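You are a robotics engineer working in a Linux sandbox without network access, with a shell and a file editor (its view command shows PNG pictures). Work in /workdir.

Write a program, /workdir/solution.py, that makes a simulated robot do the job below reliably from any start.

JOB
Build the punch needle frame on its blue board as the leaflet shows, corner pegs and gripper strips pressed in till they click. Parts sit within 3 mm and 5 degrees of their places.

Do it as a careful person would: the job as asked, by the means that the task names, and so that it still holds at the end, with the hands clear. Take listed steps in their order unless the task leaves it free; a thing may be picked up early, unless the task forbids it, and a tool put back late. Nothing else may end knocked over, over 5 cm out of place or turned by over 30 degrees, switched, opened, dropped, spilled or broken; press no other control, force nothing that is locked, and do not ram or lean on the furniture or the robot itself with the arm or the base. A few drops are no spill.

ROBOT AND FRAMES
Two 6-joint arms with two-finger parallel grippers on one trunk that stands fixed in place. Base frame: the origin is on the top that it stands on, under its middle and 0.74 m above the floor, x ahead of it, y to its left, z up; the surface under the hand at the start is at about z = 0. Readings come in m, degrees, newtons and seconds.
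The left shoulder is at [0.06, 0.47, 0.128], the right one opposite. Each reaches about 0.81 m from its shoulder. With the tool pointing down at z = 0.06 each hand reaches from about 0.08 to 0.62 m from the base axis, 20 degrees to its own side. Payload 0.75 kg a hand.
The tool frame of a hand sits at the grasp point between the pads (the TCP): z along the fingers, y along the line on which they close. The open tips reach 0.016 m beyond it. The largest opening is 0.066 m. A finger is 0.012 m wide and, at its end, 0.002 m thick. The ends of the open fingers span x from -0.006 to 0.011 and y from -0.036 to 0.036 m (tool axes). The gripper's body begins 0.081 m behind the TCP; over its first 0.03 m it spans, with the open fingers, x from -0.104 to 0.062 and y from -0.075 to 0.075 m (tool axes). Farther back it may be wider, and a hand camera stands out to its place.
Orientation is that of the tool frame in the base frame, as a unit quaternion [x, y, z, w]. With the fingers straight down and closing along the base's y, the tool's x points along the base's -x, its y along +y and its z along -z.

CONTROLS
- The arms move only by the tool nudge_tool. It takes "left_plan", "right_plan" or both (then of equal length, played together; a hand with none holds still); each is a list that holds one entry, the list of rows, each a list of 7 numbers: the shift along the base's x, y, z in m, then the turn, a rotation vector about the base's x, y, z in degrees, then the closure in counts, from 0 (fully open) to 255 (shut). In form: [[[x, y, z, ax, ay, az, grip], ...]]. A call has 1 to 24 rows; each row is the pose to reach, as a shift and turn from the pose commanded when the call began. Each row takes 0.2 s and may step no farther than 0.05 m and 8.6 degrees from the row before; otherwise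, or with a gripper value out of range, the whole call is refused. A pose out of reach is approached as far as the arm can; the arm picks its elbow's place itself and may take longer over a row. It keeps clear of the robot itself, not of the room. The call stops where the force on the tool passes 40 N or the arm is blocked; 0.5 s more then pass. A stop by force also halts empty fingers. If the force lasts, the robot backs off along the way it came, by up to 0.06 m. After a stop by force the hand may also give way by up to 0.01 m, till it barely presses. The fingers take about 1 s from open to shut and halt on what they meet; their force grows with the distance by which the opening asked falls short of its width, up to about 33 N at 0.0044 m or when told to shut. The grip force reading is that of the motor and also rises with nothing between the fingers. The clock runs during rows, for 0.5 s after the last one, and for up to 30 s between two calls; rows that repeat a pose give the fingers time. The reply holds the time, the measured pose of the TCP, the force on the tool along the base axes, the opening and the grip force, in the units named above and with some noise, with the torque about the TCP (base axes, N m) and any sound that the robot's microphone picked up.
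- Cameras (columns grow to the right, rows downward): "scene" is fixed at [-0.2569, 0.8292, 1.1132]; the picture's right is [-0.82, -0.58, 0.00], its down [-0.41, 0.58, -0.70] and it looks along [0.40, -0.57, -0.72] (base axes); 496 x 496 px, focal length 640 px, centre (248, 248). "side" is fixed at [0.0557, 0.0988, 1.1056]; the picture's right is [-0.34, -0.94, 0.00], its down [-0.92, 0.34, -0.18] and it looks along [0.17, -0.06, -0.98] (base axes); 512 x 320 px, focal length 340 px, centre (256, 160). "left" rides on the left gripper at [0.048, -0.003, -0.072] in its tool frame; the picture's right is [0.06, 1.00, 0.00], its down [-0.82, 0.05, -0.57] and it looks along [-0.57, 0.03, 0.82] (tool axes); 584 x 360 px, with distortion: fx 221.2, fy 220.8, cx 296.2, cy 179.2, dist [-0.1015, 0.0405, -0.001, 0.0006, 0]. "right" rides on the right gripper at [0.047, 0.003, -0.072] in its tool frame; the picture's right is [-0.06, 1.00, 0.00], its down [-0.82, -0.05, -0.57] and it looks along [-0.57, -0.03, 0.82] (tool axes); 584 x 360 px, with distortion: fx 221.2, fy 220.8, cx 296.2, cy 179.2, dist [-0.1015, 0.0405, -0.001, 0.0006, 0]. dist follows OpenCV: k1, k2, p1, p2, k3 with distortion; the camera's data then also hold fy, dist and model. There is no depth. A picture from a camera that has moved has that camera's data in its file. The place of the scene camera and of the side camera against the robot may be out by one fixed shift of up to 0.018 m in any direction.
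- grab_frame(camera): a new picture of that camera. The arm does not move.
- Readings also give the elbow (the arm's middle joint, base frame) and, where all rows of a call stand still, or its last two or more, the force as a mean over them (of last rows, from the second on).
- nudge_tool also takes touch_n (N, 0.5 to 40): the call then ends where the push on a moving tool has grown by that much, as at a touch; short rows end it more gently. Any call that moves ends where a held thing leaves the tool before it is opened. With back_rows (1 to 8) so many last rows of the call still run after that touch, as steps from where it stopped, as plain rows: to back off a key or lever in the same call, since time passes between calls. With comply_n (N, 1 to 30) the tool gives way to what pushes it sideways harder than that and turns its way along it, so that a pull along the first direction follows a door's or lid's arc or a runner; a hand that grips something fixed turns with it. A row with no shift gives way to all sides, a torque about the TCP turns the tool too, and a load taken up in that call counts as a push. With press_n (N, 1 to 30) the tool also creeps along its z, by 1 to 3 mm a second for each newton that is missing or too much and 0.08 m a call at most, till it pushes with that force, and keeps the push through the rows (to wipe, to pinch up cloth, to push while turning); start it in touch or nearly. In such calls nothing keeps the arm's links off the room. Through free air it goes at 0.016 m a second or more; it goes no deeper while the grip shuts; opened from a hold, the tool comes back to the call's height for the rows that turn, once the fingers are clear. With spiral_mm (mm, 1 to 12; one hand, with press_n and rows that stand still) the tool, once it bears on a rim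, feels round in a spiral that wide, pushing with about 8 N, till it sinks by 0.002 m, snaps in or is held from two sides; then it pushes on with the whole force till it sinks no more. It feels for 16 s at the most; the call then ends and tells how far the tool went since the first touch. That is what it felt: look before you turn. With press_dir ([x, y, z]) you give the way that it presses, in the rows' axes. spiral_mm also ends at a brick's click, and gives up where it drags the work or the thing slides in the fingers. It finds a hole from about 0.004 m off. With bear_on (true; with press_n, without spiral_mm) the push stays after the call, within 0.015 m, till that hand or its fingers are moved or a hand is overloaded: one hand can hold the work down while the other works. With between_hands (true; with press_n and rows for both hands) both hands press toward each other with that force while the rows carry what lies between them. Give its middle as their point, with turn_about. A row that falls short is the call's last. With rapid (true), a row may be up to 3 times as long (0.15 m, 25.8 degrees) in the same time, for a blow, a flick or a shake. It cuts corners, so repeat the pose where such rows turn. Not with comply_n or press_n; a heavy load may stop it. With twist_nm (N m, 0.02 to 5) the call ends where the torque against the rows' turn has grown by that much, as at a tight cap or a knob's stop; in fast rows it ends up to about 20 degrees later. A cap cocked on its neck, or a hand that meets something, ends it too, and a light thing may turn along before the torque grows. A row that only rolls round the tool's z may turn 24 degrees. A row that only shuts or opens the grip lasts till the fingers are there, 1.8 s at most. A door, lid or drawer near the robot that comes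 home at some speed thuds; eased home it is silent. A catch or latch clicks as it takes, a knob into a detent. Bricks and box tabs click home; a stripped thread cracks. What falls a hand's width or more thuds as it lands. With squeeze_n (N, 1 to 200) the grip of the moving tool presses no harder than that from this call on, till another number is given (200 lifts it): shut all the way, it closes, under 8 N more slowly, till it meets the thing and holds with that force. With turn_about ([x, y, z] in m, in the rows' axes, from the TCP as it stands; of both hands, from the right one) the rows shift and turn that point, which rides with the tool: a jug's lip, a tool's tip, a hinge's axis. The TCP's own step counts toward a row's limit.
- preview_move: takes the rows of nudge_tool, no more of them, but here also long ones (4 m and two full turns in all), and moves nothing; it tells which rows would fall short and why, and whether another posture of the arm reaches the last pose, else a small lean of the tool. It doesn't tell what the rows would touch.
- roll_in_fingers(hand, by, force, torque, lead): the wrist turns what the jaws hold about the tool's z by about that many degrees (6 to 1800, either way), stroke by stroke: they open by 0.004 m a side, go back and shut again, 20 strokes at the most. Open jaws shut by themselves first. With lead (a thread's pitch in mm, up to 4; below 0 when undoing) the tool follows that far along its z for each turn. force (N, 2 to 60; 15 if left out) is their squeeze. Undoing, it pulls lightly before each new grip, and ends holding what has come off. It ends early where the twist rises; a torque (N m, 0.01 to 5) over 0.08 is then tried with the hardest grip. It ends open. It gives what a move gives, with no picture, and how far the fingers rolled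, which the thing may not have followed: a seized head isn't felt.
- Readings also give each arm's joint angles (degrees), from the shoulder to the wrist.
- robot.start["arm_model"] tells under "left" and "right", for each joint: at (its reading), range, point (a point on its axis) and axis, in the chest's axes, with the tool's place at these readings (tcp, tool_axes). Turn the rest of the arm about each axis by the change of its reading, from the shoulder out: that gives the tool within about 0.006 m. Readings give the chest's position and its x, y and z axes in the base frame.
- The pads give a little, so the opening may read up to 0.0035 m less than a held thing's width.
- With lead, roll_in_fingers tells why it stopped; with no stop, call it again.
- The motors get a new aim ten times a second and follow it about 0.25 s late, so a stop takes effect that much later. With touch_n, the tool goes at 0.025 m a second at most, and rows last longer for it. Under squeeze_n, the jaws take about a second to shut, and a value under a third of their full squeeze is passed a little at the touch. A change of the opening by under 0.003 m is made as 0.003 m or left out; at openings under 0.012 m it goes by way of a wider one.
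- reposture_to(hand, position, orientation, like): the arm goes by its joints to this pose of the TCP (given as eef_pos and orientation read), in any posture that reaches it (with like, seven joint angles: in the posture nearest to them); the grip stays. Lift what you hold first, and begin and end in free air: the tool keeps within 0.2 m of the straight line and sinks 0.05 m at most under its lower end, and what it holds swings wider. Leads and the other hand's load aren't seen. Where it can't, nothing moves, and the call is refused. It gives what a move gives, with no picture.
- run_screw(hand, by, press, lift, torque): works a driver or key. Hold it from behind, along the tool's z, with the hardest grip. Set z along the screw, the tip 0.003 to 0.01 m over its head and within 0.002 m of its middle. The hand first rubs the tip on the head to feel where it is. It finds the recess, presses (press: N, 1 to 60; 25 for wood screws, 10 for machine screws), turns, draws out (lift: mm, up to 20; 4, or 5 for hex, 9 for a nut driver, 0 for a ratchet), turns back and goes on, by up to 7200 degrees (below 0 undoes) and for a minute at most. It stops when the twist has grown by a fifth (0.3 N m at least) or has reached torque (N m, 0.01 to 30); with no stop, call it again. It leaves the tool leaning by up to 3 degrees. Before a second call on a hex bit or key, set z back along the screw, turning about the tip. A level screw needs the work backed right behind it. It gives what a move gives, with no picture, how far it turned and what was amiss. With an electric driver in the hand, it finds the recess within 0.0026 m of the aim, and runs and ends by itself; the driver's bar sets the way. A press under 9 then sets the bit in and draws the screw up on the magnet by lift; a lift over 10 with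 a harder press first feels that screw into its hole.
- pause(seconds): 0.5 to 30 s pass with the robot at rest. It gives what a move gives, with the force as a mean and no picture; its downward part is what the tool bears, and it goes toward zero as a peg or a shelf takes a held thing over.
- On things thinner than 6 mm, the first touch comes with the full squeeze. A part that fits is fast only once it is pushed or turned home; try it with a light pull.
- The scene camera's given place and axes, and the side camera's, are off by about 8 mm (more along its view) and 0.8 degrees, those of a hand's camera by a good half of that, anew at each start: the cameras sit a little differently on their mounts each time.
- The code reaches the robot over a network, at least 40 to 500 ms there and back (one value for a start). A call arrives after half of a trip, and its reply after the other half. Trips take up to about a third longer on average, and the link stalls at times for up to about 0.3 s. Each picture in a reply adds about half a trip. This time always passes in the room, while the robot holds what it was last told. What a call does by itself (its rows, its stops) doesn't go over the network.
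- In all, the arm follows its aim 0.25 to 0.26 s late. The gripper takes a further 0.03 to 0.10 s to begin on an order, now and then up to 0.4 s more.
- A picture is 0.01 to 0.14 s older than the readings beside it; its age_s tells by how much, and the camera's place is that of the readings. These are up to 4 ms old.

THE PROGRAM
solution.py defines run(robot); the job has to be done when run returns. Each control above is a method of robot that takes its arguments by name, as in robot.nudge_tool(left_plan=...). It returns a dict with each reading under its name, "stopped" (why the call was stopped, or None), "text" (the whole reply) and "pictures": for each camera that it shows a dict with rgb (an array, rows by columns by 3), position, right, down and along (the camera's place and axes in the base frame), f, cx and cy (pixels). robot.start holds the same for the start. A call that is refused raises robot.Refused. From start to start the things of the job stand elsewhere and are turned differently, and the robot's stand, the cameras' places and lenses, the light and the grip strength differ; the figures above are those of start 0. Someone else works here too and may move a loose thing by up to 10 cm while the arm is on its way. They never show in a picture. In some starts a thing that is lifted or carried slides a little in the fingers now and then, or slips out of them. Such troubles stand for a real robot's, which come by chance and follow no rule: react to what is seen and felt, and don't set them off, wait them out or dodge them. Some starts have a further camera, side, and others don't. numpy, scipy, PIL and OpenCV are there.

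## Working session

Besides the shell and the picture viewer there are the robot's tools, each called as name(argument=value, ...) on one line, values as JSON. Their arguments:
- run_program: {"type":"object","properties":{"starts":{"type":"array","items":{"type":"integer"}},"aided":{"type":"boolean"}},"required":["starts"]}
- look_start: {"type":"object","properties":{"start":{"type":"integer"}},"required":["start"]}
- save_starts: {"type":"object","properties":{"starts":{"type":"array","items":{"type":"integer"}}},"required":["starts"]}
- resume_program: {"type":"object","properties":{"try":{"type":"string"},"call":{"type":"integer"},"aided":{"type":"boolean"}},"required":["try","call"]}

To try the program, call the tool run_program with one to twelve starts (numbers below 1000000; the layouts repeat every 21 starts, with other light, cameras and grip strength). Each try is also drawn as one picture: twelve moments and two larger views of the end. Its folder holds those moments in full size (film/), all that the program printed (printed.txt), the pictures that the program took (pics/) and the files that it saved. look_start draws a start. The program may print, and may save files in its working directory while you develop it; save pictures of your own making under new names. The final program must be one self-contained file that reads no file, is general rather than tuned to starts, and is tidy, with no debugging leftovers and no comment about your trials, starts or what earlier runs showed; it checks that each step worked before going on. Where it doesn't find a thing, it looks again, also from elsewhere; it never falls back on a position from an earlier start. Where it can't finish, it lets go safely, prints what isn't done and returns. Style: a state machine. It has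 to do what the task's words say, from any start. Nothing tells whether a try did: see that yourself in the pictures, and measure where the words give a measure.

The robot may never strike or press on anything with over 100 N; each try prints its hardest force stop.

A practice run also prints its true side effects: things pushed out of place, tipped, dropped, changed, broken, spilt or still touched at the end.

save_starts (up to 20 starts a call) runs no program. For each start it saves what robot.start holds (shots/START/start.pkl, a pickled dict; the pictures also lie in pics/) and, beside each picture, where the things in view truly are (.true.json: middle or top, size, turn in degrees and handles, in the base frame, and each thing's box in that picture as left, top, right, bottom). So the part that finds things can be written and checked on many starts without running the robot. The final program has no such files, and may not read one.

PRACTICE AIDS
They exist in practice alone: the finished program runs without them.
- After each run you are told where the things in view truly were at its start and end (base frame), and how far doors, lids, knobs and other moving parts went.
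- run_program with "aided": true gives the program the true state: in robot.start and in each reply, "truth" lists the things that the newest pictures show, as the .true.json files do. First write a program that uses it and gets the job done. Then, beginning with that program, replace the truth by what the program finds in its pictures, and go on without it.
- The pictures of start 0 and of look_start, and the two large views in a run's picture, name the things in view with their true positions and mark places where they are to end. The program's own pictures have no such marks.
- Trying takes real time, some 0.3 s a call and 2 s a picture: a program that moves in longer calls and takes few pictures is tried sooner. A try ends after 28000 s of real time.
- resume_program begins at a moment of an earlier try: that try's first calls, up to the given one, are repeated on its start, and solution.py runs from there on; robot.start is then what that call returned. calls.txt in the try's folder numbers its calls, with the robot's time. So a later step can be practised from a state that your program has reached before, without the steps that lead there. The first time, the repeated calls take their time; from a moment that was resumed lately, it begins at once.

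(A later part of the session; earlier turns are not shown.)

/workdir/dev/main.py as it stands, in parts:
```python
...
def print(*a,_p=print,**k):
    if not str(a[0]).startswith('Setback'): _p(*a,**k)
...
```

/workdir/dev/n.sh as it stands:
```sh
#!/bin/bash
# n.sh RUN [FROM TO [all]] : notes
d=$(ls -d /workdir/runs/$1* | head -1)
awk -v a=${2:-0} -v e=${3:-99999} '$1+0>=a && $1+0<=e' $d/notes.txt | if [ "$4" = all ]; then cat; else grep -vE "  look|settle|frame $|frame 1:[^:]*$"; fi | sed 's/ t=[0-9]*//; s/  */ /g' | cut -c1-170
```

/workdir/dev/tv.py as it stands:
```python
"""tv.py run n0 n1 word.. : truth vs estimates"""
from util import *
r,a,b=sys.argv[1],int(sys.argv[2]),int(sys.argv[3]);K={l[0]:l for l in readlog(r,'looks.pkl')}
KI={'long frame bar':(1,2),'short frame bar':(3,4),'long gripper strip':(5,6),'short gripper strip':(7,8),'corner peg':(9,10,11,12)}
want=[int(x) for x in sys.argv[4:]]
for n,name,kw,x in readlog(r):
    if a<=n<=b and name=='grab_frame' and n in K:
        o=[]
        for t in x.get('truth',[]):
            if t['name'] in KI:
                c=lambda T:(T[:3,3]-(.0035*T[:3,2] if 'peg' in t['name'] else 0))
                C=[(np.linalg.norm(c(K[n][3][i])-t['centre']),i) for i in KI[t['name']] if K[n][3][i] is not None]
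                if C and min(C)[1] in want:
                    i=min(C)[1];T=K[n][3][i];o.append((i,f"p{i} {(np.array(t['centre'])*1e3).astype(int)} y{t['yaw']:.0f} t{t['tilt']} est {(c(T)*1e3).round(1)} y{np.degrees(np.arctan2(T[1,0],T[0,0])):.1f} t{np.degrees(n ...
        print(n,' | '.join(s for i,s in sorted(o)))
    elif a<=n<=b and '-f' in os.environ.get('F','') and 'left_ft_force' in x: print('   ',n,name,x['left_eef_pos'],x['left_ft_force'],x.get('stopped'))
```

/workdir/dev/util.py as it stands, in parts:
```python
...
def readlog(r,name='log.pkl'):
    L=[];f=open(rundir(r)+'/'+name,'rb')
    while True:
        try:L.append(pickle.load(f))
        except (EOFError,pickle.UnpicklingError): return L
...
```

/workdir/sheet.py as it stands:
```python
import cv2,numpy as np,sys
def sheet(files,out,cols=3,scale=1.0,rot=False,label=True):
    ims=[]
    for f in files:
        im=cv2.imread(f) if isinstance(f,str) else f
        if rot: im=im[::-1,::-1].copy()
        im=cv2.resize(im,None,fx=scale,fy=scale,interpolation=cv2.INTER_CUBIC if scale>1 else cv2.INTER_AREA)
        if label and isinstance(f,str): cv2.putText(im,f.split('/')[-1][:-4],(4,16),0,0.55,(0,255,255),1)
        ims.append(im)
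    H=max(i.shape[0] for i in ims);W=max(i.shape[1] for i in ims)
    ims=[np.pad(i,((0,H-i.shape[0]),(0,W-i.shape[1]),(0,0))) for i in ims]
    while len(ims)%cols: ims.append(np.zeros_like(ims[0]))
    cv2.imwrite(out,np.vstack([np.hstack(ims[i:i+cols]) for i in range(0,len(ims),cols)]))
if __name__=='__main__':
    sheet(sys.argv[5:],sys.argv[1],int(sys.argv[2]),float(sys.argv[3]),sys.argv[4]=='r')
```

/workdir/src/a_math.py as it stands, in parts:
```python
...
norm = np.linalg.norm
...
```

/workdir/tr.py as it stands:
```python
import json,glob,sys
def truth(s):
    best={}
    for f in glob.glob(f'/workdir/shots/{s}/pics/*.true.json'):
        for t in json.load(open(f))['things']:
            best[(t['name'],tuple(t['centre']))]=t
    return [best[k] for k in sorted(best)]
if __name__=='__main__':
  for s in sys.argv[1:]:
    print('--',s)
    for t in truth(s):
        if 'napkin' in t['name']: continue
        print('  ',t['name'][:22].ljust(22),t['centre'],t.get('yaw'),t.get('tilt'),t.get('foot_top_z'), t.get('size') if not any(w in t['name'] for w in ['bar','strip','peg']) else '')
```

```bash
cd /workdir/dev && cat > tj.py <<'EOF'
"""tj.py run n0 n1 [hand] : per call reading, force, truth of the nearest part"""
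from util import *
r,a,b=sys.argv[1],int(sys.argv[2]),int(sys.argv[3]);h=sys.argv[4] if len(sys.argv)>4 else 'left'
for n,name,kw,x in readlog(r):
    if a<=n<=b and h+'_eef_pos' in x:
        p=np.array(x[h+'_eef_pos']);T=sorted((t for t in x.get('truth',[]) if 'yaw' in t and 'board' not in t['name']),key=lambda t:np.linalg.norm(t['centre']-p))[:1]
        rows=kw.get(h+'_plan',[[]])[0]
        print(n,name[:5],len(rows),(np.array(rows[-1][:3])*1e3).round(1) if rows else '',(p*1e3).round(1),'F',np.round(x[h+'_ft_force']).astype(int),'w%.1f'%(x[h+'_grip_width']*1e3),*[f"{(np.array(t['centre'])*1e3).round().astype(int)} y{t['yaw']:.0f} t{t['tilt']}" for t in T],x.get('heard') or '')
EOF
python3 tj.py 034_start112 188 203; python3 tj.py 034_start112 217 229; python3 tj.py 034_start112 244 256; for r in 034_start105 034_start108 034_start110; do ./n.sh $r 140 345 all | grep -B1 -E "GAUGE" | grep -v look; done;  ./n.sh 034_start110 207 345 all | grep settle
```

```text
189 nudge 4 [ -2.1  -2.  -10.6] [281.   27.8  66.9] F [-4  8 -2] w29.4 [289  37  55] y180 t10 
190 pause 0  [281.   27.6  67. ] F [-4  9 -1] w29.4 [289  37  55] y180 t10 
192 nudge 4 [ -2.6   1.  -13.8] [279.1  26.9  54.9] F [0 1 1] w29.4 [287  37  43] y180 t11 
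193 nudge 2 [ 4.  -3.   4.4] [279.5  25.9  55.4] F [-4  8 -2] w29.4 [287  36  43] y180 t11 
194 nudge 2 [0.7 0.4 0. ] [280.8  25.8  55.2] F [-2  2  0] w29.4 [289  36  43] y-180 t11 
195 nudge 2 [-0.7  1.5 16.1] [280.8  26.   55.4] F [ 3 -7 -2] w29.4 [289  36  43] y180 t11 
196 nudge 2 [ 0.2 -0.4  0.5] [280.8  26.3  55.9] F [ 5 -8 -2] w29.4 [289  36  44] y180 t11 
197 nudge 2 [-0.2  0.3 -0.4] [280.9  26.1  56.9] F [  4 -10  -1] w29.4 [289  36  45] y180 t10 
198 nudge 2 [-0.  0. -0.] [280.9  26.2  57. ] F [ 4 -9 -2] w29.4 [289  36  45] y180 t10 
199 nudge 2 [-0.1  0.1 -0.2] [280.7  26.9  57.3] F [ 1 -3 -3] w29.4 [288  37  45] y180 t11 
200 nudge 2 [ -1.1   2.3 -20.5] [280.2  28.3  55.5] F [ 1 -2  1] w29.4 [288  38  44] y180 t11 
201 nudge 13 [ 0.1 -4.2 -6.7] [283.3  22.1  56.9] F [ 0  0 14] w29.4 [291  30  44] y180 t0 
202 pause 0  [283.4  21.7  56.8] F [ 0  0 14] w29.4 [291  29  44] y180 t0 
203 pause 0  [283.1  21.2  56.9] F [ 0  0 14] w29.4 [291  29  44] y180 t0 
217 pause 0  [280.3  25.6  63.8] F [-4  9 -2] w29.4 [288  36  52] y180 t11 
219 nudge 3 [  0.7   2.5 -11.6] [279.6  24.4  55.9] F [ 1 -2  3] w29.4 [288  34  44] y180 t11 
220 nudge 2 [1.7 0.7 0.1] [281.5  25.8  54.1] F [-2  4  0] w29.4 [289  36  42] y180 t11 
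221 nudge 2 [ 2.1 -4.5  5. ] [282.7  23.1  55.6] F [-2  3  0] w29.4 [291  33  44] y-180 t11 
222 nudge 2 [-1.7  3.7 13.9] [281.8  25.3  54.3] F [ 4 -8 -2] w29.4 [290  35  42] y-180 t11 
223 nudge 2 [-0.   0.1 -0.8] [281.9  25.5  54.5] F [  4 -10  -2] w29.4 [290  35  43] y180 t11 
224 nudge 2 [-1.2 -0.5 -0.4] [280.4  26.6  54.4] F [  5 -11  -1] w29.4 [288  37  42] y180 t11 
225 nudge 2 [ 2.2 -4.7  5.6] [281.8  24.2  57.8] F [-1  2 -4] w29.4 [289  34  46] y-180 t10 
226 nudge 2 [ -1.    2.2 -21.5] [281.7  22.6  56.5] F [-2  3  0] w29.4 [290  33  45] y-180 t10 
227 nudge 2 [-1.4  2.9 16. ] [279.6  27.7  54.1] F [  4 -10  -2] w29.4 [287  37  42] y180 t11 
228 nudge 14 [  0.9  -4.5 -25.2] [285.5  20.5  55.6] F [ 2  1 16] w29.4 [293  28  43] y-180 t1 
229 pause 0  [285.8  20.6  55.2] F [ 2  1 12] w29.4 [294  28  42] y-180 t1 
244 pause 0  [284.1 222.4  68.5] F [ 4 -5 -2] w29.4 [289 226  53] y-180 t10 
246 nudge 4 [ -0.8   2.3 -19.2] [284.3 223.6  59.4] F [ 0 -1  2] w29.4 [289 227  44] y180 t10 
247 nudge 2 [ 0.7 -0.5 -1.6] [285.3 223.4  57. ] F [-2  1  2] w29.4 [290 226  42] y-180 t10 
248 nudge 2 [ 1.6 -1.5 10.5] [285.9 223.9  57.2] F [ 4 -3 -2] w29.4 [290 227  42] y-180 t10 
249 nudge 2 [-1.5 -1.4  0. ] [284.8 222.8  57.3] F [ 4 -4 -2] w29.4 [289 226  42] y-179 t10 
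250 nudge 2 [1.4 1.2 0. ] [284.8 222.8  57.8] F [ 5 -4 -2] w29.4 [289 226  43] y-179 t10 
251 nudge 2 [-0. -0.  0.] [284.8 222.9  58. ] F [ 3 -4 -2] w29.4 [289 226  43] y-179 t10 
252 nudge 2 [0. 0. 0.] [284.9 222.9  58.1] F [ 4 -4 -2] w29.4 [289 226  43] y180 t10 
253 nudge 2 [0.8 0.7 0. ] [285.6 223.7  58.1] F [ 1 -2 -2] w29.4 [290 227  43] y-180 t10 
254 nudge 2 [-1.4 -1.3  0. ] [285.5 223.8  58.2] F [ 3 -3 -3] w29.4 [290 227  43] y-179 t10 
255 nudge 15 [ -2.4   4.5 -19.6] [284.9 225.8  49. ] F [ 1 -1  2] w29.4 [290 233  34] y-179 t1 
256 nudge 2 [0. 0. 0.] [284.4 226.1  47.3] F [-2  2  2] w47.3 [290 232  32] y-180 t0 
201 GAUGE s3
--
222 GAUGE s3
--
243 GAUGE s3
--
296 GAUGE s2
--
318 GAUGE s2
274 GAUGE s3
--
296 GAUGE s3
--
345 GAUGE s2
249 GAUGE s3
--
271 GAUGE s3
--
317 GAUGE s2
--
339 GAUGE s2
219 settle 0.54 (4)
220 settle 0.15 (0)
243 settle 0.50 (5)
266 settle 0.57 (1)
287 settle 0.54 (2)
288 settle 0.81 (0)
311 settle 0.49 (3)
334 settle 0.31 (1)
```

```bash
cd /workdir/dev && ./n.sh 034_start112 793 1000 | grep -v ribb| cut -c1-150; python3 tv.py 034_start112 812 850 1 2 5 | cut -c1-230; ./n.sh 034_start108 98 180 | cut -c1-150; python3 tj.py 034_start108 108 116;  python3 tj.py 034_start108 166 174
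```

```text
793 frame 1:[1.4 0.2 0.3] 9:[0. 0.1 0.1]C
793 PICK p5 [right c5.2 o32 g[0. 0. 0.8] at]
809 take w12.3 [-0.7 0. -0.6 -0. 0.2 0. ] (11)
812 FIT s8 p5 [right c2.4 o32 g[ 1.6 -0. 1.8] at[0.21 0.13 0.03]]
836 sink True [[0.5, -1.2, -2.6], [0.4, -1.2, -2.1]] F[-3. -9. 0.] (13)
839 push False -0.9/8/11 0.0/10/13 0.1/-2/1 drift [ 0.2 -1.1]
844 GAUGE s8
849 PICK p5 [left c1.8 o32 g[0. 0. 0.8] at]
863 take w12.9 [ 0.3 0. -0.8 0. -0.1 0. ] (11)
866 SET_DOWN p5 [left c5.6 o32 g[-0. 0.3 -1.1] at[0.27 0.3 0.01]]
878 PICK p5 [left c1.4 o32 g[0. 0. 0.8] at]
889 take w12.3 [-0.2 0. -0.2 0. -0.1 0. ] (8)
892 FIT s8 p5 [left c1.1 o32 g[-0.1 -0. 1. ] at[0.21 0.13 0.03]]
918 sink False [[-0.4, 3.8, -0.4], [0.1, 3.8, -2.7]] F[-2. 4. 8.] (14)
930 sink False [[1.1, -2.7, 0.9], [0.8, -2.6, -2.5]] F[-4. 8. 14.] (6)
945 sink False [[-0.3, 1.9, -2.6], [0.0, 1.9, -1.0]] F[-0. 3. 15.] (9)
960 sink True [[-0.4, 3.1, -0.7], [0.3, 3.1, -3.7]] F[-0. 2. 17.] (9)
963 push False 0.1/12/0 -0.1/19/3 0.4/2/1 drift [ 0.2 -0.4]
968 GAUGE s8
971 frame 1:[0.7 0.2 0.3] 8:[1.6 0.6 1.8]
971 PRESS s8
985 ! nudge_tool snap 
986 push True -0.4/10/1 -0.2/17/3 -0.1/20/1 -0.9/24/2 0.4/-0/2 drift [-0.3 -0.2]
990 frame 1:[0.4 0.3 0.3] 8:[0.3 0.4 0. ]C
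990 EXAMINE p7
994 EXAMINE p8
997 PICK p7 [right c1.7 o32 g[-12. 0. 0.8] at]
812 p1 [375 130  20] y91 t0 est [369.1 128.1  20. ] y90.7 t0.2 | p2 [215 129  20] y-89 t0 est [209.3 127.4  20. ] y-89.2 t0.1 | p5 [  52 -273   72] y-113 t0 est [  43.9 -279.6   69.9] y67.1 t0.6
817 p1 [375 130  20] y91 t0 est [369.2 127.9  19.9] y90.7 t0.2 | p2 [215 129  20] y-89 t0 est [209.3 127.1  20. ] y-89.2 t0.1 | p5 [215  75  69] y92 t1 est [208.6  78.6  66.7] y-88.5 t0.2
820 p1 [375 130  20] y91 t0 est [369.2 128.   20. ] y90.7 t0.2 | p2 [215 129  20] y-89 t0 est [209.3 127.1  20. ] y-89.2 t0.1 | p5 [213 120  60] y91 t1 est [207.2 124.   57.7] y-88.6 t0.6
823 p1 [375 130  20] y91 t0 est [369.2 128.   19.9] y90.7 t0.2 | p2 [215 129  20] y-89 t0 est [209.3 127.1  20. ] y-89.2 t0.1 | p5 [215 123  43] y91 t0 est [208.9 125.4  40.3] y-89.1 t0.5
836 p1 [375 130  20] y91 t0 est [369.2 128.   19.9] y90.7 t0.2 | p2 [215 128  20] y-89 t0 est [209.2 127.1  20. ] y-89.2 t0.1 | p5 [215 124  38] y91 t1 est [208.8 125.5  35.5] y-89.1 t0.5
844 p1 [375 130  20] y91 t0 est [369.3 127.4  19.9] y90.7 t0.2 | p2 [215 128  20] y-89 t0 est [209.3 126.7  20. ] y-89.3 t0.1 | p5 [215 123  37] y91 t2 est [209.  120.8  33.6] y-89.5 t1.4
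849 p1 [375 130  20] y91 t0 est [369.3 127.6  19.9] y90.8 t0.2 | p2 [215 128  20] y-89 t0 est [209.3 126.5  20. ] y-89.2 t0.1 | p5 [215 123  37] y91 t2 est [209.1 121.6  36. ] y-89.5 t3.4
98 frame 0:[0. 0. 0.]
98 PICK p3 [left c6.4 o48 g[ 0. 0. -3.] at]
112 take w29.4 [ 0.1 0. -1.2 0. 0. 0. ] (11)
113 ! nudge_tool stopped in row 5 (left hand): the held thing left the tool; the commanded pose is now the 
113 SETBACK the short bar slipped out of the left hand
113 RECOVER
115 SEARCH p3
123 find_parts lost [] 1s
123 PICK p3 [left c6.4 o48 g[ 0. 0. -3.] at]
138 take w29.4 [-0.2 0. 0.3 0. -0.1 0. ] (12)
141 SET_DOWN p3 [left c6.3 o48 g[ 0.1 0. -2.9] at[0.14 0.23 0.01]]
152 PICK p2 [left c0.2 o48 g[ 0. 0. -3.] at]
168 take w29.4 [ 0.6 0. -1.3 0. 0.1 0. ] (12)
171 FIT s1 p2 [left c0.1 o48 g[ 0.7 -0.1 -4.2] at[0.38 0.17 0.02]]
172 ! nudge_tool stopped in row 7 (left hand): the held thing left the tool; the commanded pose is now the 
172 SETBACK the long bar slipped out of the left hand
172 RECOVER
174 SEARCH p2
108 nudge 2 [ 0.  -0.   0.1] [378.6 317.3  53.1] F [ 4 -2 -2] w48.0 [380 312  20] y-78 t0 
109 nudge 4 [ -1.8   1.1 -31.8] [380.1 316.8  34.4] F [ 1 -1  3] w48.0 [380 312  20] y-78 t0 
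110 nudge 2 [-0.4  0.2 -1.5] [379.3 317.6  32.9] F [0 0 3] w48.0 [380 312  20] y-78 t0 
111 nudge 2 [0. 0. 0.] [379.1 317.6  31.9] F [-2  0  3] w29.4 [379 312  20] y-78 t0 
112 pause 0  [379.1 317.6  31.9] F [-2  1  4] w29.4 [379 312  20] y-78 t0 
113 nudge 6 [ 3.1 -1.  68.2] [378.4 318.1  80.7] F [-3  1 -1] w0.0 [378 312  20] y-78 t0 
114 pause 0  [378.5 318.   80.8] F [-2  0  0] w0.0 [378 312  20] y-78 t0 
115 pause 0  [378.6 318.   80.9] F [-1  1  1] w0.0 [378 312  20] y-78 t0 
116 nudge 12 [21.  -7.4 40.3] [398.7 310.  122.3] F [-6  1 -2] w0.0 [378 312  20] y-78 t0 
166 nudge 2 [-1.4 -0.3 -3. ] [363.9  44.4  33.3] F [ 1 -1  2] w48.0 [361  38  20] y-116 t0 
167 nudge 2 [0. 0. 0.] [363.7  44.5  32. ] F [-1  2  4] w29.4 [360  38  20] y-115 t0 
168 pause 0  [363.7  44.5  32. ] F [-1  2  5] w29.4 [360  38  20] y-115 t0 
169 nudge 6 [ 1.3 -1.6 80.5] [362.5  45.3  84.8] F [ 1  1 -4] w29.4 [359  39  73] y-115 t0 
170 pause 0  [362.5  45.1  85.5] F [ 0  0 -4] w29.4 [359  39  74] y-115 t0 
172 nudge 11 [ 16.  207.4 -14.6] [387.7 166.7  92.1] F [-1  1  0] w0.0 [372 104  20] y-107 t0 
173 pause 0  [387.7 166.7  92.1] F [-1  1  1] w0.0 [372 104  20] y-107 t0 
174 pause 0  [387.8 166.7  92.2] F [-2  1 -1] w0.0 [372 104  20] y-107 t0 
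```

```bash
cd /workdir; wc -l src/*.py dev/*.py; cat build.sh; cat dev/main.py; cat dev/ed.py
```

```text
    85 src/a_math.py
   199 src/b_shapes.py
   161 src/c_arm.py
   266 src/d_vision.py
   303 src/e_world.py
   210 src/f_find.py
   276 src/g_plan.py
   224 src/h_hand.py
   144 src/i_frame.py
   105 src/j_tactics.py
   422 src/k_job.py
    30 dev/e1.py
    22 dev/e2.py
    54 dev/e3.py
    10 dev/e4.py
    11 dev/e5.py
    19 dev/e6.py
    28 dev/e_survey.py
     6 dev/ed.py
    22 dev/layouts.py
    16 dev/lk.py
    52 dev/log.py
    51 dev/main.py
    16 dev/mv.py
    50 dev/plansim.py
   156 dev/q.py
    17 dev/q2.py
    12 dev/rp.py
    20 dev/s.py
    42 dev/t1.py
     7 dev/t10.py
     5 dev/t11.py
    25 dev/t12.py
    27 dev/t13.py
    10 dev/t14.py
     4 dev/t15.py
    43 dev/t16.py
    18 dev/t17.py
     7 dev/t18.py
    22 dev/t19.py
    68 dev/t2.py
    30 dev/t20.py
    12 dev/t3.py
    16 dev/t4.py
    15 dev/t5.py
    34 dev/t6.py
    13 dev/t7.py
    18 dev/t8.py
    11 dev/t9.py
     8 dev/tj.py
    16 dev/tv.py
    45 dev/util.py
    28 dev/x.py
  3511 total
#!/bin/bash
# build.sh files... -> solution.py
cd /workdir; cat "$@" > solution.py; python3 -c "import ast;ast.parse(open('solution.py').read())" && wc -l solution.py
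def rel(T): return np.r_[T[:3,3]*1e3,turn_of(T[:3,:3])/DEG].round(1)
JOB=[None]
def _d(a):
    j=JOB[0]
    if isinstance(a,Body): return f'p{j.world.bodies.index(a)}'
    if isinstance(a,Slot): return f's{j.frame.slots.index(a)}'
    if isinstance(a,Move): return f'[{a.hand} c{a.cost:.1f} o{(a.opening or 0)*1e3:.0f} g{rel(a.grasp.tool@pose(FINGER_TIP))[:3] if a.grasp else ""} at{a.goal[:3,3].round(3) if a.goal is not None else ""}]'
    return str(a)
def _state(name):
    f=getattr(Job,name)
    def g(s,*a):
        if name=='choose':
            snapshot(s)
            if s.frame.site is not None:
                s.frame.review();note('  frame',' '.join(f'{i}:{(s.frame.misfit(x,x.part)*1e3).round(1)}{"C"*x.clicked}' for i,x in enumerate(s.frame.slots) if x.part and (x is s.__dict__.get('_last') or i==1)),*[f'gaps {(s.frame.notch_gaps(x,s.frame.bar_pose(x))*1e3).round(1).tolist()} skew {s.frame.skew(x)/DEG:.1f}' for x in s.frame.shorts if x.part and x is s.__dict__.get('_last')])
        else:
            note(name.upper(),*map(_d,a),f't={s.hands["left"].arm.reply["t"]:.0f}');s._last=next((x for x in a if isinstance(x,Slot)),None)
        try: return f(s,*a)
        except Setback as e: note('SETBACK',e);raise
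    g.__name__=name;setattr(Job,name,g)
for _n in 'survey choose check search examine pick hand_over set_down fit gauge adjust nudge press recover inspect finish'.split(): _state(_n)
def _wrap(cls,name,after):
    f=getattr(cls,name)
    def g(s,*a,**k):
        n=ROBOT_LOG[0].n;r=f(s,*a,**k);note('   ',name,after(s,r,*a),f'({ROBOT_LOG[0].n-n})');return r
    setattr(cls,name,g)
_wrap(Hand,'settle',lambda s,r,*a:f'{r*1e3:.2f}')
_wrap(Hand,'take',lambda s,r,p,m:f'w{s.arm.width*1e3:.1f} {rel(p.T@m.grasp.tool)}')
def _sunk(s,r,aim,marks,aside): return f'{r} {((carry(s.T,marks)-carry(aim(),marks))*1e3).round(1).tolist()} F{s.arm.force.round(0)}'
_wrap(Hand,'sink',_sunk)
_lead=Arm.lead_to;LEADS=[]
def _l(s,c,w):
    T=s.T;r=_lead(s,c,w);LEADS.append(f"{(s.T[2,3]-T[2,3])*1e3:.1f}/{s.force[2]:.0f}/{norm(s.force[:2]):.0f}");return r
Arm.lead_to=_l
_pt=Hand.push_till_click
def _p(s,a,b):
    LEADS.clear();T=s.T;r=_pt(s,a,b);note('    push',r,' '.join(LEADS),'drift',((s.T-T)[:2,3]*1e3).round(1));return r
Hand.push_till_click=_p
_wrap(Picture,'ribbing',lambda s,r,*a:f'{r*1e3:.1f}')
_ff=find_parts
def find_parts(world,pictures):
    t=time.process_time();_ff(world,pictures);note('   find_parts lost',[i for i,b in enumerate(world.bodies) if b.T is None],f'{time.process_time()-t:.0f}s')
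def print(*a,_p=print,**k):
    if not str(a[0]).startswith('Setback'): _p(*a,**k)
def run(robot):
    global MOST_SETBACKS;MOST_SETBACKS=12
    job=JOB[0]=begin(robot)
    try: job.run(job.choose)
    except Exception:
        import traceback;note(traceback.format_exc());raise
    note('END cpu',round(time.process_time()),'setbacks',job.setbacks)
def sub(f,a,b):
    f='/workdir/src/'+[x for x in __import__('os').listdir('/workdir/src') if x[0]==f][0]
    s=open(f).read();assert s.count(a)==1,(f,s.count(a),a);open(f,'w').write(s.replace(a,b))
def span(f,a,b,new):
    f='/workdir/src/'+[x for x in __import__('os').listdir('/workdir/src') if x[0]==f][0]
    s=open(f).read();assert s.count(a)==1,(f,s.count(a),a);i=s.index(a);j=s.index(b,i+1) if b else len(s);open(f,'w').write(s[:i]+new+s[j:])
```

```bash
cd /workdir; cat src/k_*.py
```

```text
# ------------------------------------------------------------------ the job

SURVEY_VIEWS = ((0.28, 0.02, -90, 15), (0.28, 0.16, -90, 0), (0.3, 0.3, -90, 0), (0.3, 0.44, -90, 0),
                (0.42, 0.36, 0, 0), (0.38, 0.1, 0, 10), (0.2, 0.14, 0, 0), (0.09, 0.17, 0, -10))
SEARCH_PLACES = np.array([(x, y, 0.01) for x in (0.03, 0.15, 0.27, 0.39, 0.5) for y in np.linspace(-0.6, 0.6, 9)])
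PINS_SHOWN = 0.003
MOST_STEPS, MOST_SETBACKS, MOST_SEARCHES = 500, 50, 150


class Job:
    """The state machine. Each state is a method that does one step, checks it and returns the next state.

    survey -> choose -> check | search | examine | pick | hand_over | set_down | fit | adjust | nudge | press -> choose ...
    -> inspect -> finish. A setback in any state leads to recover, and from there to choose again."""

    def __init__(self, robot):
        arms = {name: Arm(robot, name) for name in HANDS}
        self.world, self.palette = World(arms, robot.start), Palette()
        self.planner, self.frame = Planner(self.world), Frame(self.world)
        self.tactics = Tactics(self.world, self.planner, self.frame)
        self.hands = {name: Hand(arms[name], self.world, self.planner, self.palette) for name in HANDS}
        for name, hand in self.hands.items():
            hand.other = self.hands[other_hand(name)]
        self.searches, self.setbacks = np.zeros(len(SEARCH_PLACES)), 0

    def run(self, state):
        for _ in range(MOST_STEPS):
            if state is None or self.setbacks > MOST_SETBACKS:
                break
            try:
                state = state()
            except Setback as setback:
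                print(f"Setback: {setback}.")
                self.setbacks += 1
                state = self.recover
        self.finish()

    def view(self, target, distance, *facings):
        """Takes a picture of the target, from above or from one of these sides, with the hand that can do it best."""
        move = cheapest(self.planner.best_view(target, distance, unit(facing)) for facing in facings or [Z])
        if move:
            hand = self.hands[move.hand]
            hand.approach(hand.raised(move.goal) if hand.load else move.goal)
            return hand.look()

    def survey(self):
        """Sweeps the bench with both hand cameras, and finds the board and the parts."""
        world, sweeps = self.world, []
        for hand in self.hands.values():
            sweeps.append([])
            for x, y, yaw, slant in SURVEY_VIEWS:
                jitter = world.rng.uniform(-0.005, 0.005, 3) * min(self.setbacks, 4)
                hand.approach(viewpoint((x, y * hand.side, 0) + jitter, yaw * hand.side * DEG, 0.32, slant * DEG))
                sweeps[-1].append(hand.snap())
            world.learn_mount(sweeps[-1])
        pictures = sum(sweeps, [])
        for picture in pictures:
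            world.observe(picture)
        if not find_board(world, pictures):
            raise Setback("the board was not found")
        for sweep in sweeps:
            lock_on_board(world, sweep)
        for picture in pictures:
            world.observe(picture)
        find_parts(world, pictures)
        for picture in pictures:
            world.observe(picture)
        self.frame.choose_site()
        return self.choose

    def choose(self):
        """Decides from what is known what has to be done next."""
        world, frame = self.world, self.frame
        if frame.site is None:
            return self.survey
        frame.review()
        load = next((part for part in world.parts if part.holder), None)
        for part in frame.parts() + ([] if load else world.loose_parts()):
            if part.missed >= 2:
                return partial(self.check, part)
        if load:
            return self.choose_for_load(load)
        if not frame.step():
            return self.inspect
        for part in world.parts:
            wanted = part.kind == frame.step()[0].kind and not any(other.kind == part.kind for other in world.loose_parts())
            if part.T is None and (wanted or part.last_place is not None):
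                return partial(self.search, part)
        for slot in frame.step():
            if slot.part:
                return self.choose_remedy(slot)
        for part in world.loose_parts():
            if part.kind == frame.step()[0].kind and "strip" in part.kind and not part.pins_known:
                return partial(self.examine, part)
        move, part = self.tactics.next_pick()
        if not move:
            for part in world.loose_parts():
                if part.kind == frame.step()[0].kind:
                    part.missed = 2
            raise Setback(f"no way to bring a {frame.step()[0].kind} to its place was found")
        return partial(self.pick, part, move)

    def choose_remedy(self, slot):
        """A part that is in its slot but not home is helped there, or else taken out for a new try."""
        part = slot.part
        if slot.kind == "long bar":
            return partial(self.adjust, slot)
        if slot.kind == "short bar":
            if slot.tries < 4 and abs(part.T[2, 1]) < 5 * DEG and self.frame.misfit(slot, part)[2] < BAR_HEIGHT / 2 + 2 * LEVEL:
                return partial(self.nudge, slot)
        elif slot.kind == "peg" or slot.tries < 2:
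            return partial(self.press, slot)
        part.placed = part.pins_known = False
        slot.part, slot.tries = None, 0
        return partial(self.pick, part, self.tactics.fetching(part))

    def choose_for_load(self, part):
        """A held part goes to its slot or to the other hand; it is set down where neither will do or it can't be made out."""
        fitting, slot = self.tactics.fitting(part)
        options = [(fitting, partial(self.fit, slot)), (self.tactics.handing(part), self.hand_over)] if part.missed < 4 else []
        if not options or cheapest(options)[0].cost > DETOUR:
            options.append((self.tactics.setting_down(part), self.set_down))
        move, state = cheapest(options)
        if not move:
            raise Setback(f"no place for the {part.kind} in hand was found")
        return partial(state, part, move)

    def check(self, part):
        """Looks closely at a part that pictures have failed to show; if it is gone, looks round its place."""
        world, pictures = self.world, []
        for distance, facing in ((0.17, Z), (0.24, Z - 0.4 * X)):
            world.loosen(part, MOVED[part.kind] * (0.3 if part.placed else 1))
            pictures += filter(None, [self.view(part.T[:3, 3], distance, facing)])
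            if pictures and part.seen == world.clock:
                return self.choose
        world.forget(part)
        if pictures:
            find_parts(world, pictures)
        return self.choose

    def search(self, part):
        """Looks for a part, first round its last place and then wherever it has looked least."""
        if self.searches.sum() > MOST_SEARCHES:
            return None
        centre = self.world.board.T[:3, 3] if part.last_place is None else part.last_place
        pictures = []
        for index in np.argsort(norm(SEARCH_PLACES - centre, axis=1) + 0.2 * self.searches)[:2]:
            self.searches[index] += 1
            pictures += filter(None, [self.view(SEARCH_PLACES[index], 0.23)])
        if pictures:
            find_parts(self.world, pictures)
        return self.choose

    def examine(self, part):
        """Finds which face of a strip bears the pins."""
        rolls, ribbing = [pose(R=turn(X * quarter * np.pi / 2)) for quarter in range(4)], np.zeros(4)
        for distance, side in ((0.14, 1), (0.14, -1), (0.12, 0)):
            across = unit(np.cross(Z, part.T[:3, 0]))
            picture = self.view(part.T[:3, 3], distance, Z + side * across)
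            if picture and part.seen != self.world.clock:
                part.missed = 2
                return self.choose
            if picture:
                ribbing = np.maximum(ribbing, [picture.ribbing(part.shape, part.T @ roll) for roll in rolls])
            if ribbing.max() > 2 * PINS_SHOWN:
                break
        face = rolls[ribbing.argmax()] if ribbing.max() > PINS_SHOWN else side_up(part.T) @ rolls[2]
        part.T, part.pins_known = part.T @ face, True
        self.world.loosen(part, six(0.001, 0.01))
        return self.choose

    def pick(self, part, move):
        """Goes over a part, plans anew from the close view, and takes it."""
        for _ in range(3):
            if not move:
                raise Setback(f"the fingers have no room round the {part.kind}")
            hand, planned = self.hands[move.hand], backed(part.T @ move.grasp.tool, HOVER)
            hand.approach(planned)
            hand.see(part)
            move = self.tactics.fetching(part, [hand.name])
            if move and (abs(step_between(planned, backed(part.T @ move.grasp.tool, HOVER))) < six(0.02, 0.3)).all():
                hand.take(part, move)
                hand.slide(hand.raised(hand.T))
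                hand.look()
                break
        return self.choose

    def hand_over(self, part, move):
        giver, taker = self.hands[part.holder], self.hands[move.hand]
        taker.park()
        giver.travel(move.goal @ inverse(part.T))
        giver.see(part)
        taker.travel(backed(self.world.locate(part)[0] @ move.grasp.tool, 2 * HOVER))
        taker.open_to(0.05)
        taker.slide(backed(self.world.locate(part)[0] @ move.grasp.tool, HOVER))
        taker.see(part)
        opening = part.width + 0.02
        taker.take(part, move)
        giver.open_to(opening)
        giver.slide(backed(giver.T, HOVER))
        giver.look()
        taker.look()
        giver.slide(backed(giver.T, HOVER))
        giver.park()
        return self.choose

    def set_down(self, part, move):
        hand = self.hands[part.holder]
        aim = lambda height: shifted(move.goal, Z * height) @ inverse(part.T)
        hand.other.park()
        hand.travel(aim(0.03))
        hand.look()
        hand.slide(aim(0.002), stride=0.008)
        hand.settle(aim(0.001), carry(part.T, MARKS[part.kind]), 0.0015, tries=3, scale=np.diag([0.5, 0.5, 1]))
        hand.let_go(move.opening)
        corners = carry(part.T, part.shape.corners)
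        part.T, part.moves = shifted(part.T, -Z * (corners[:, 2] - ground(self.world, corners)).min().clip(0)), part.moves + 1
        hand.open_to(FULL_OPENING)
        hand.see(part)
        return self.choose

    def aim_for(self, slot, part, move):
        """The tool's pose for the held part standing at some height over its seat, by the latest looks."""
        spin = inverse(self.frame.seat(slot)) @ move.goal
        return lambda height, offset=np.eye(4): self.frame.seat(slot) @ pose(Z * height) @ offset @ spin @ inverse(part.T)

    def fit(self, slot, part, move):
        """Brings the held part into its slot, and presses it in if it is to click."""
        hand, aim, entry = self.hands[part.holder], self.aim_for(slot, part, move), ENTRY[slot.kind]
        hand.other.park()
        if slot.kind != "peg":
            hand.look_about(aim(entry))
        hand.travel(aim(entry + 0.025))
        hand.see(part)
        if any(host.part.missed for host in slot.hosts):
            raise Setback("the frame is not where it was")
        if slot.kind == "long bar":
            self.lay(hand, aim)
        elif slot.kind == "short bar":
            self.lap(hand, slot, aim)
        else:
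            self.insert(hand, partial(aim, entry))
            slot.clicked = hand.push_till_click(12 if slot.kind == "peg" else 4, hand.T[2, 3] - aim(-0.003)[2, 3])
        return self.release(hand, slot, move.opening)

    def lay(self, hand, aim):
        hand.slide(aim(0.004))
        for _ in range(2):
            hand.look()
            marks, axes = carry(hand.load.T, MARKS["long bar"]), self.frame.site[:3, :3]
            hand.settle(aim(0.0015), marks, 0.0004, tries=8, scale=axes * (0.5, 1, 0.2))

    def lap(self, hand, slot, aim):
        """Lowers a short bar between the walls of both notches, a little off along its length. It comes in rolled,
        so that its lower edge finds the outer walls and draws the long bars into line."""
        frame, part, out = self.frame, hand.load, -np.sign(slot.nominal[0, 3])
        seat, skew, edge = frame.seat(slot), frame.skew(slot), pose((0, out * BAR_WIDTH / 2, -BAR_HEIGHT / 2))
        slot.lead = min((1, -1), key=lambda lead: self.planner.best_pick([BUILDER], replace(part, T=seat), end_pushes(part, -lead)).cost)
        along, slack = slot.lead * (0.004 + abs(frame.notch_gaps(slot, seat)[:, 0]).max()), abs(skew) * SHORT_NOTCH

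        def at(across, depth, roll):
            return aim(BAR_HEIGHT - depth, flat(along, out * across, 0, skew) @ edge @ pose(R=turn(-X * out * roll * DEG)) @ inverse(edge))

        marks = carry(part.T, MARKS[part.kind])
        hand.slide(at(-0.004 - slack, -0.008, 10))
        hand.look()
        hand.slide(at(-0.004 - slack, 0.001, 10), stride=0.004)
        hand.settle(at(-0.004 - slack, 0.0026, 10), marks, 0.0007, scale=np.eye(3))
        hand.slide(at(0.0015 + slack, 0.0026, 10), at(0.0022 + slack, 0.004, 5), at(0.003 + slack, 0.0055, 0), at(0.003 + slack, 0.009, 0), stride=0.0015)
        frame.loosen(seat[:3, 1] * out * (0.0025 + slack))
        if (carry(hand.T, marks) - carry(aim(0), marks))[:, 2].mean() > BAR_HEIGHT - 0.004:
            raise Setback("the short bar didn't go between the walls of the notches")

    def insert(self, hand, aim):
        """Feels a peg into its hole or a strip into its groove, trying a little aside after a miss."""
        part = hand.load
        for attempt in range(8):
            hand.slide(shifted(aim(), Z * 0.005), stride=0.006)
            hand.look()
            aside = turn(Z * 2.4 * attempt) @ X * 0.0007 * (attempt > 1)
            if hand.sink(aim, carry(part.T, MARKS[part.kind]), aside):
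                return
            hand.slide(shifted(aim(), Z * 0.016), stride=0.006)
            hand.look()
        raise Setback(f"the {part.kind} didn't find its way in")

    def release(self, hand, slot, opening):
        """Leaves the held part in the slot, and looks how the frame stands now."""
        part = hand.load
        hand.let_go(opening)
        slot.part, part.placed = part, True
        self.frame.loosen()
        return self.look_back(hand, slot)

    def look_back(self, hand, slot):
        hand.open_to(FULL_OPENING)
        if slot.clicked:
            self.world.attach(slot.part, self.frame.seat(slot), slot.hosts[0].part)
        elif slot.hosts:
            self.world.loosen(slot.part, UNSEATED[slot.kind], slot.part.T[:3, :3])
        hand.look()
        if slot.kind == "long bar":
            hand.slide(shifted(hand.T, Z * 0.04))
            hand.look()
        return self.choose if slot.clicked or slot.kind in ("long bar", "peg") else partial(self.gauge, slot)

    def gauge(self, slot):
        """Looks at a short bar or a strip from its side, which shows how far down its ends are."""
        part, seat = slot.part, self.frame.seat(slot)
        part.T = flat(*part.T[:2, 3], seat[2, 3] + UNSEATED[slot.kind][2], heading(part.T))
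        self.world.loosen(part, UNSEATED[slot.kind], part.T[:3, :3])
        self.view(seat[:3, 3], 0.15, Z + 0.9 * seat[:3, 1], Z - 0.9 * seat[:3, 1])
        if part.seen != self.world.clock:
            part.missed += 2
        return self.choose

    def adjust(self, slot):
        """Shifts the second long bar where it lies till it is in line with the first."""
        part, slot.tries = slot.part, slot.tries + 1
        move = self.planner.best_pick(HANDS, part, beam_grasps(part, np.eye(4)))
        if not move:
            raise Setback("the fingers have no room round the long bar")
        hand = self.hands[move.hand]
        hand.approach(backed(part.T @ move.grasp.tool, HOVER))
        hand.see(part)
        goal = max((goal for _, goal in self.frame.goals(slot)), key=lambda T: T[:3, 0] @ part.T[:3, 0])
        hand.take(part, move)
        self.lay(hand, self.aim_for(slot, part, Move(goal=goal)))
        return self.release(hand, slot, move.opening)

    def nudge(self, slot):
        """Pushes a short bar along with the shut fingers till its notches drop over the long bars."""
        frame, part, slot.tries = self.frame, slot.part, slot.tries + 1
        part.T = frame.bar_pose(slot)

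        def shortfalls():
            gaps = frame.notch_gaps(slot, part.T)
            return gaps[gaps[:, 2] <= max(gaps[:, 2].min(), -LEVEL), 0]

        way = np.sign(shortfalls().mean() - 0.001 * slot.lead)
        move = self.planner.best_pick(HANDS, part, end_pushes(part, way))
        if not move:
            raise Setback("the fingers have no room at the end of the short bar")
        hand, aim = self.hands[move.hand], lambda: part.T @ move.grasp.tool
        hand.approach(backed(aim(), HOVER))
        hand.see(part)
        hand.close()
        hand.slide(backed(aim(), 0.018))
        hand.look()
        hand.slide(aim(), stride=0.006)
        hand.settle(aim(), FINGER_TIP[None], 0.0008, tries=4)
        along, distance = way * levelled(part.T)[:3, 0], max(0, *way * shortfalls())
        end = shifted(aim(), along * (RUN_UP + distance + 0.001 + 0.001 * slot.tries))
        hand.slide(end, stride=0.0015)
        hand.slide(shifted(end, -RUN_UP * along), backed(end, HOVER))
        part.T = shifted(part.T, along * distance)
        frame.loosen()
        return self.look_back(hand, slot)

    def press(self, slot):
        """Presses a peg or a strip home with the shut fingertips."""
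        part, slot.tries = slot.part, slot.tries + 1
        move = self.planner.best_pick(HANDS, part, fingertip_presses(part))
        if not move:
            raise Setback(f"the fingers have no room over the {part.kind}")
        hand = self.hands[move.hand]
        aim = lambda: part.T @ move.grasp.tool
        hand.approach(backed(aim(), HOVER))
        hand.see(part)
        hand.close()
        hand.slide(backed(aim(), 0.012))
        hand.look()
        hand.slide(backed(aim(), 0.004), stride=0.004)
        hand.settle(backed(aim(), 0.003), FINGER_TIP[None], 0.001, tries=4)
        slot.clicked = hand.push_till_click(24, self.frame.misfit(slot, part)[2] + 0.009)
        hand.slide(backed(hand.T, HOVER))
        self.frame.loosen()
        return self.look_back(hand, slot)

    def recover(self):
        """Frees the hands from whatever they ran into; a hand that has its load keeps it."""
        for hand in sorted(self.hands.values(), key=lambda hand: hand.load is not None):
            hand.arm.rest()
            hand.take_readings()
            hand.check_load()
            low = hand.raised(hand.T)[2, 3] > hand.T[2, 3] + 0.01
            if low and self.frame.parts():
                self.frame.loosen()
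            if hand.load:
                hand.slide(hand.raised(hand.T))
                self.world.loosen(hand.load, SLIPPED)
                hand.look()
            elif low or norm(hand.T[:3, 3] - hand.other.T[:3, 3]) < 0.1:
                hand.open_to(hand.arm.width + 0.012)
                hand.slide(backed(hand.T, HOVER))
        return self.choose

    def inspect(self):
        """Looks the whole frame over once more."""
        for end in (1, -1):
            self.view(carry(self.frame.site, X * end * 0.07), 0.2)
        self.frame.review()
        return self.choose if self.frame.undone() else None

    def finish(self):
        """Puts down what is still held, takes the hands clear, and tells what isn't done."""
        for hand in self.hands.values():
            try:
                move = hand.load and self.tactics.setting_down(hand.load)
                if move:
                    self.set_down(hand.load, move)
                hand.park()
            except Setback as setback:
                print(f"Setback: {setback}.")
        undone = [slot.kind for slot in self.frame.undone()]
        print("Not done: " + ", ".join(undone) + "." if undone else "The frame is built.")


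def run(robot):
    job = Job(robot)
    job.run(job.survey)
```

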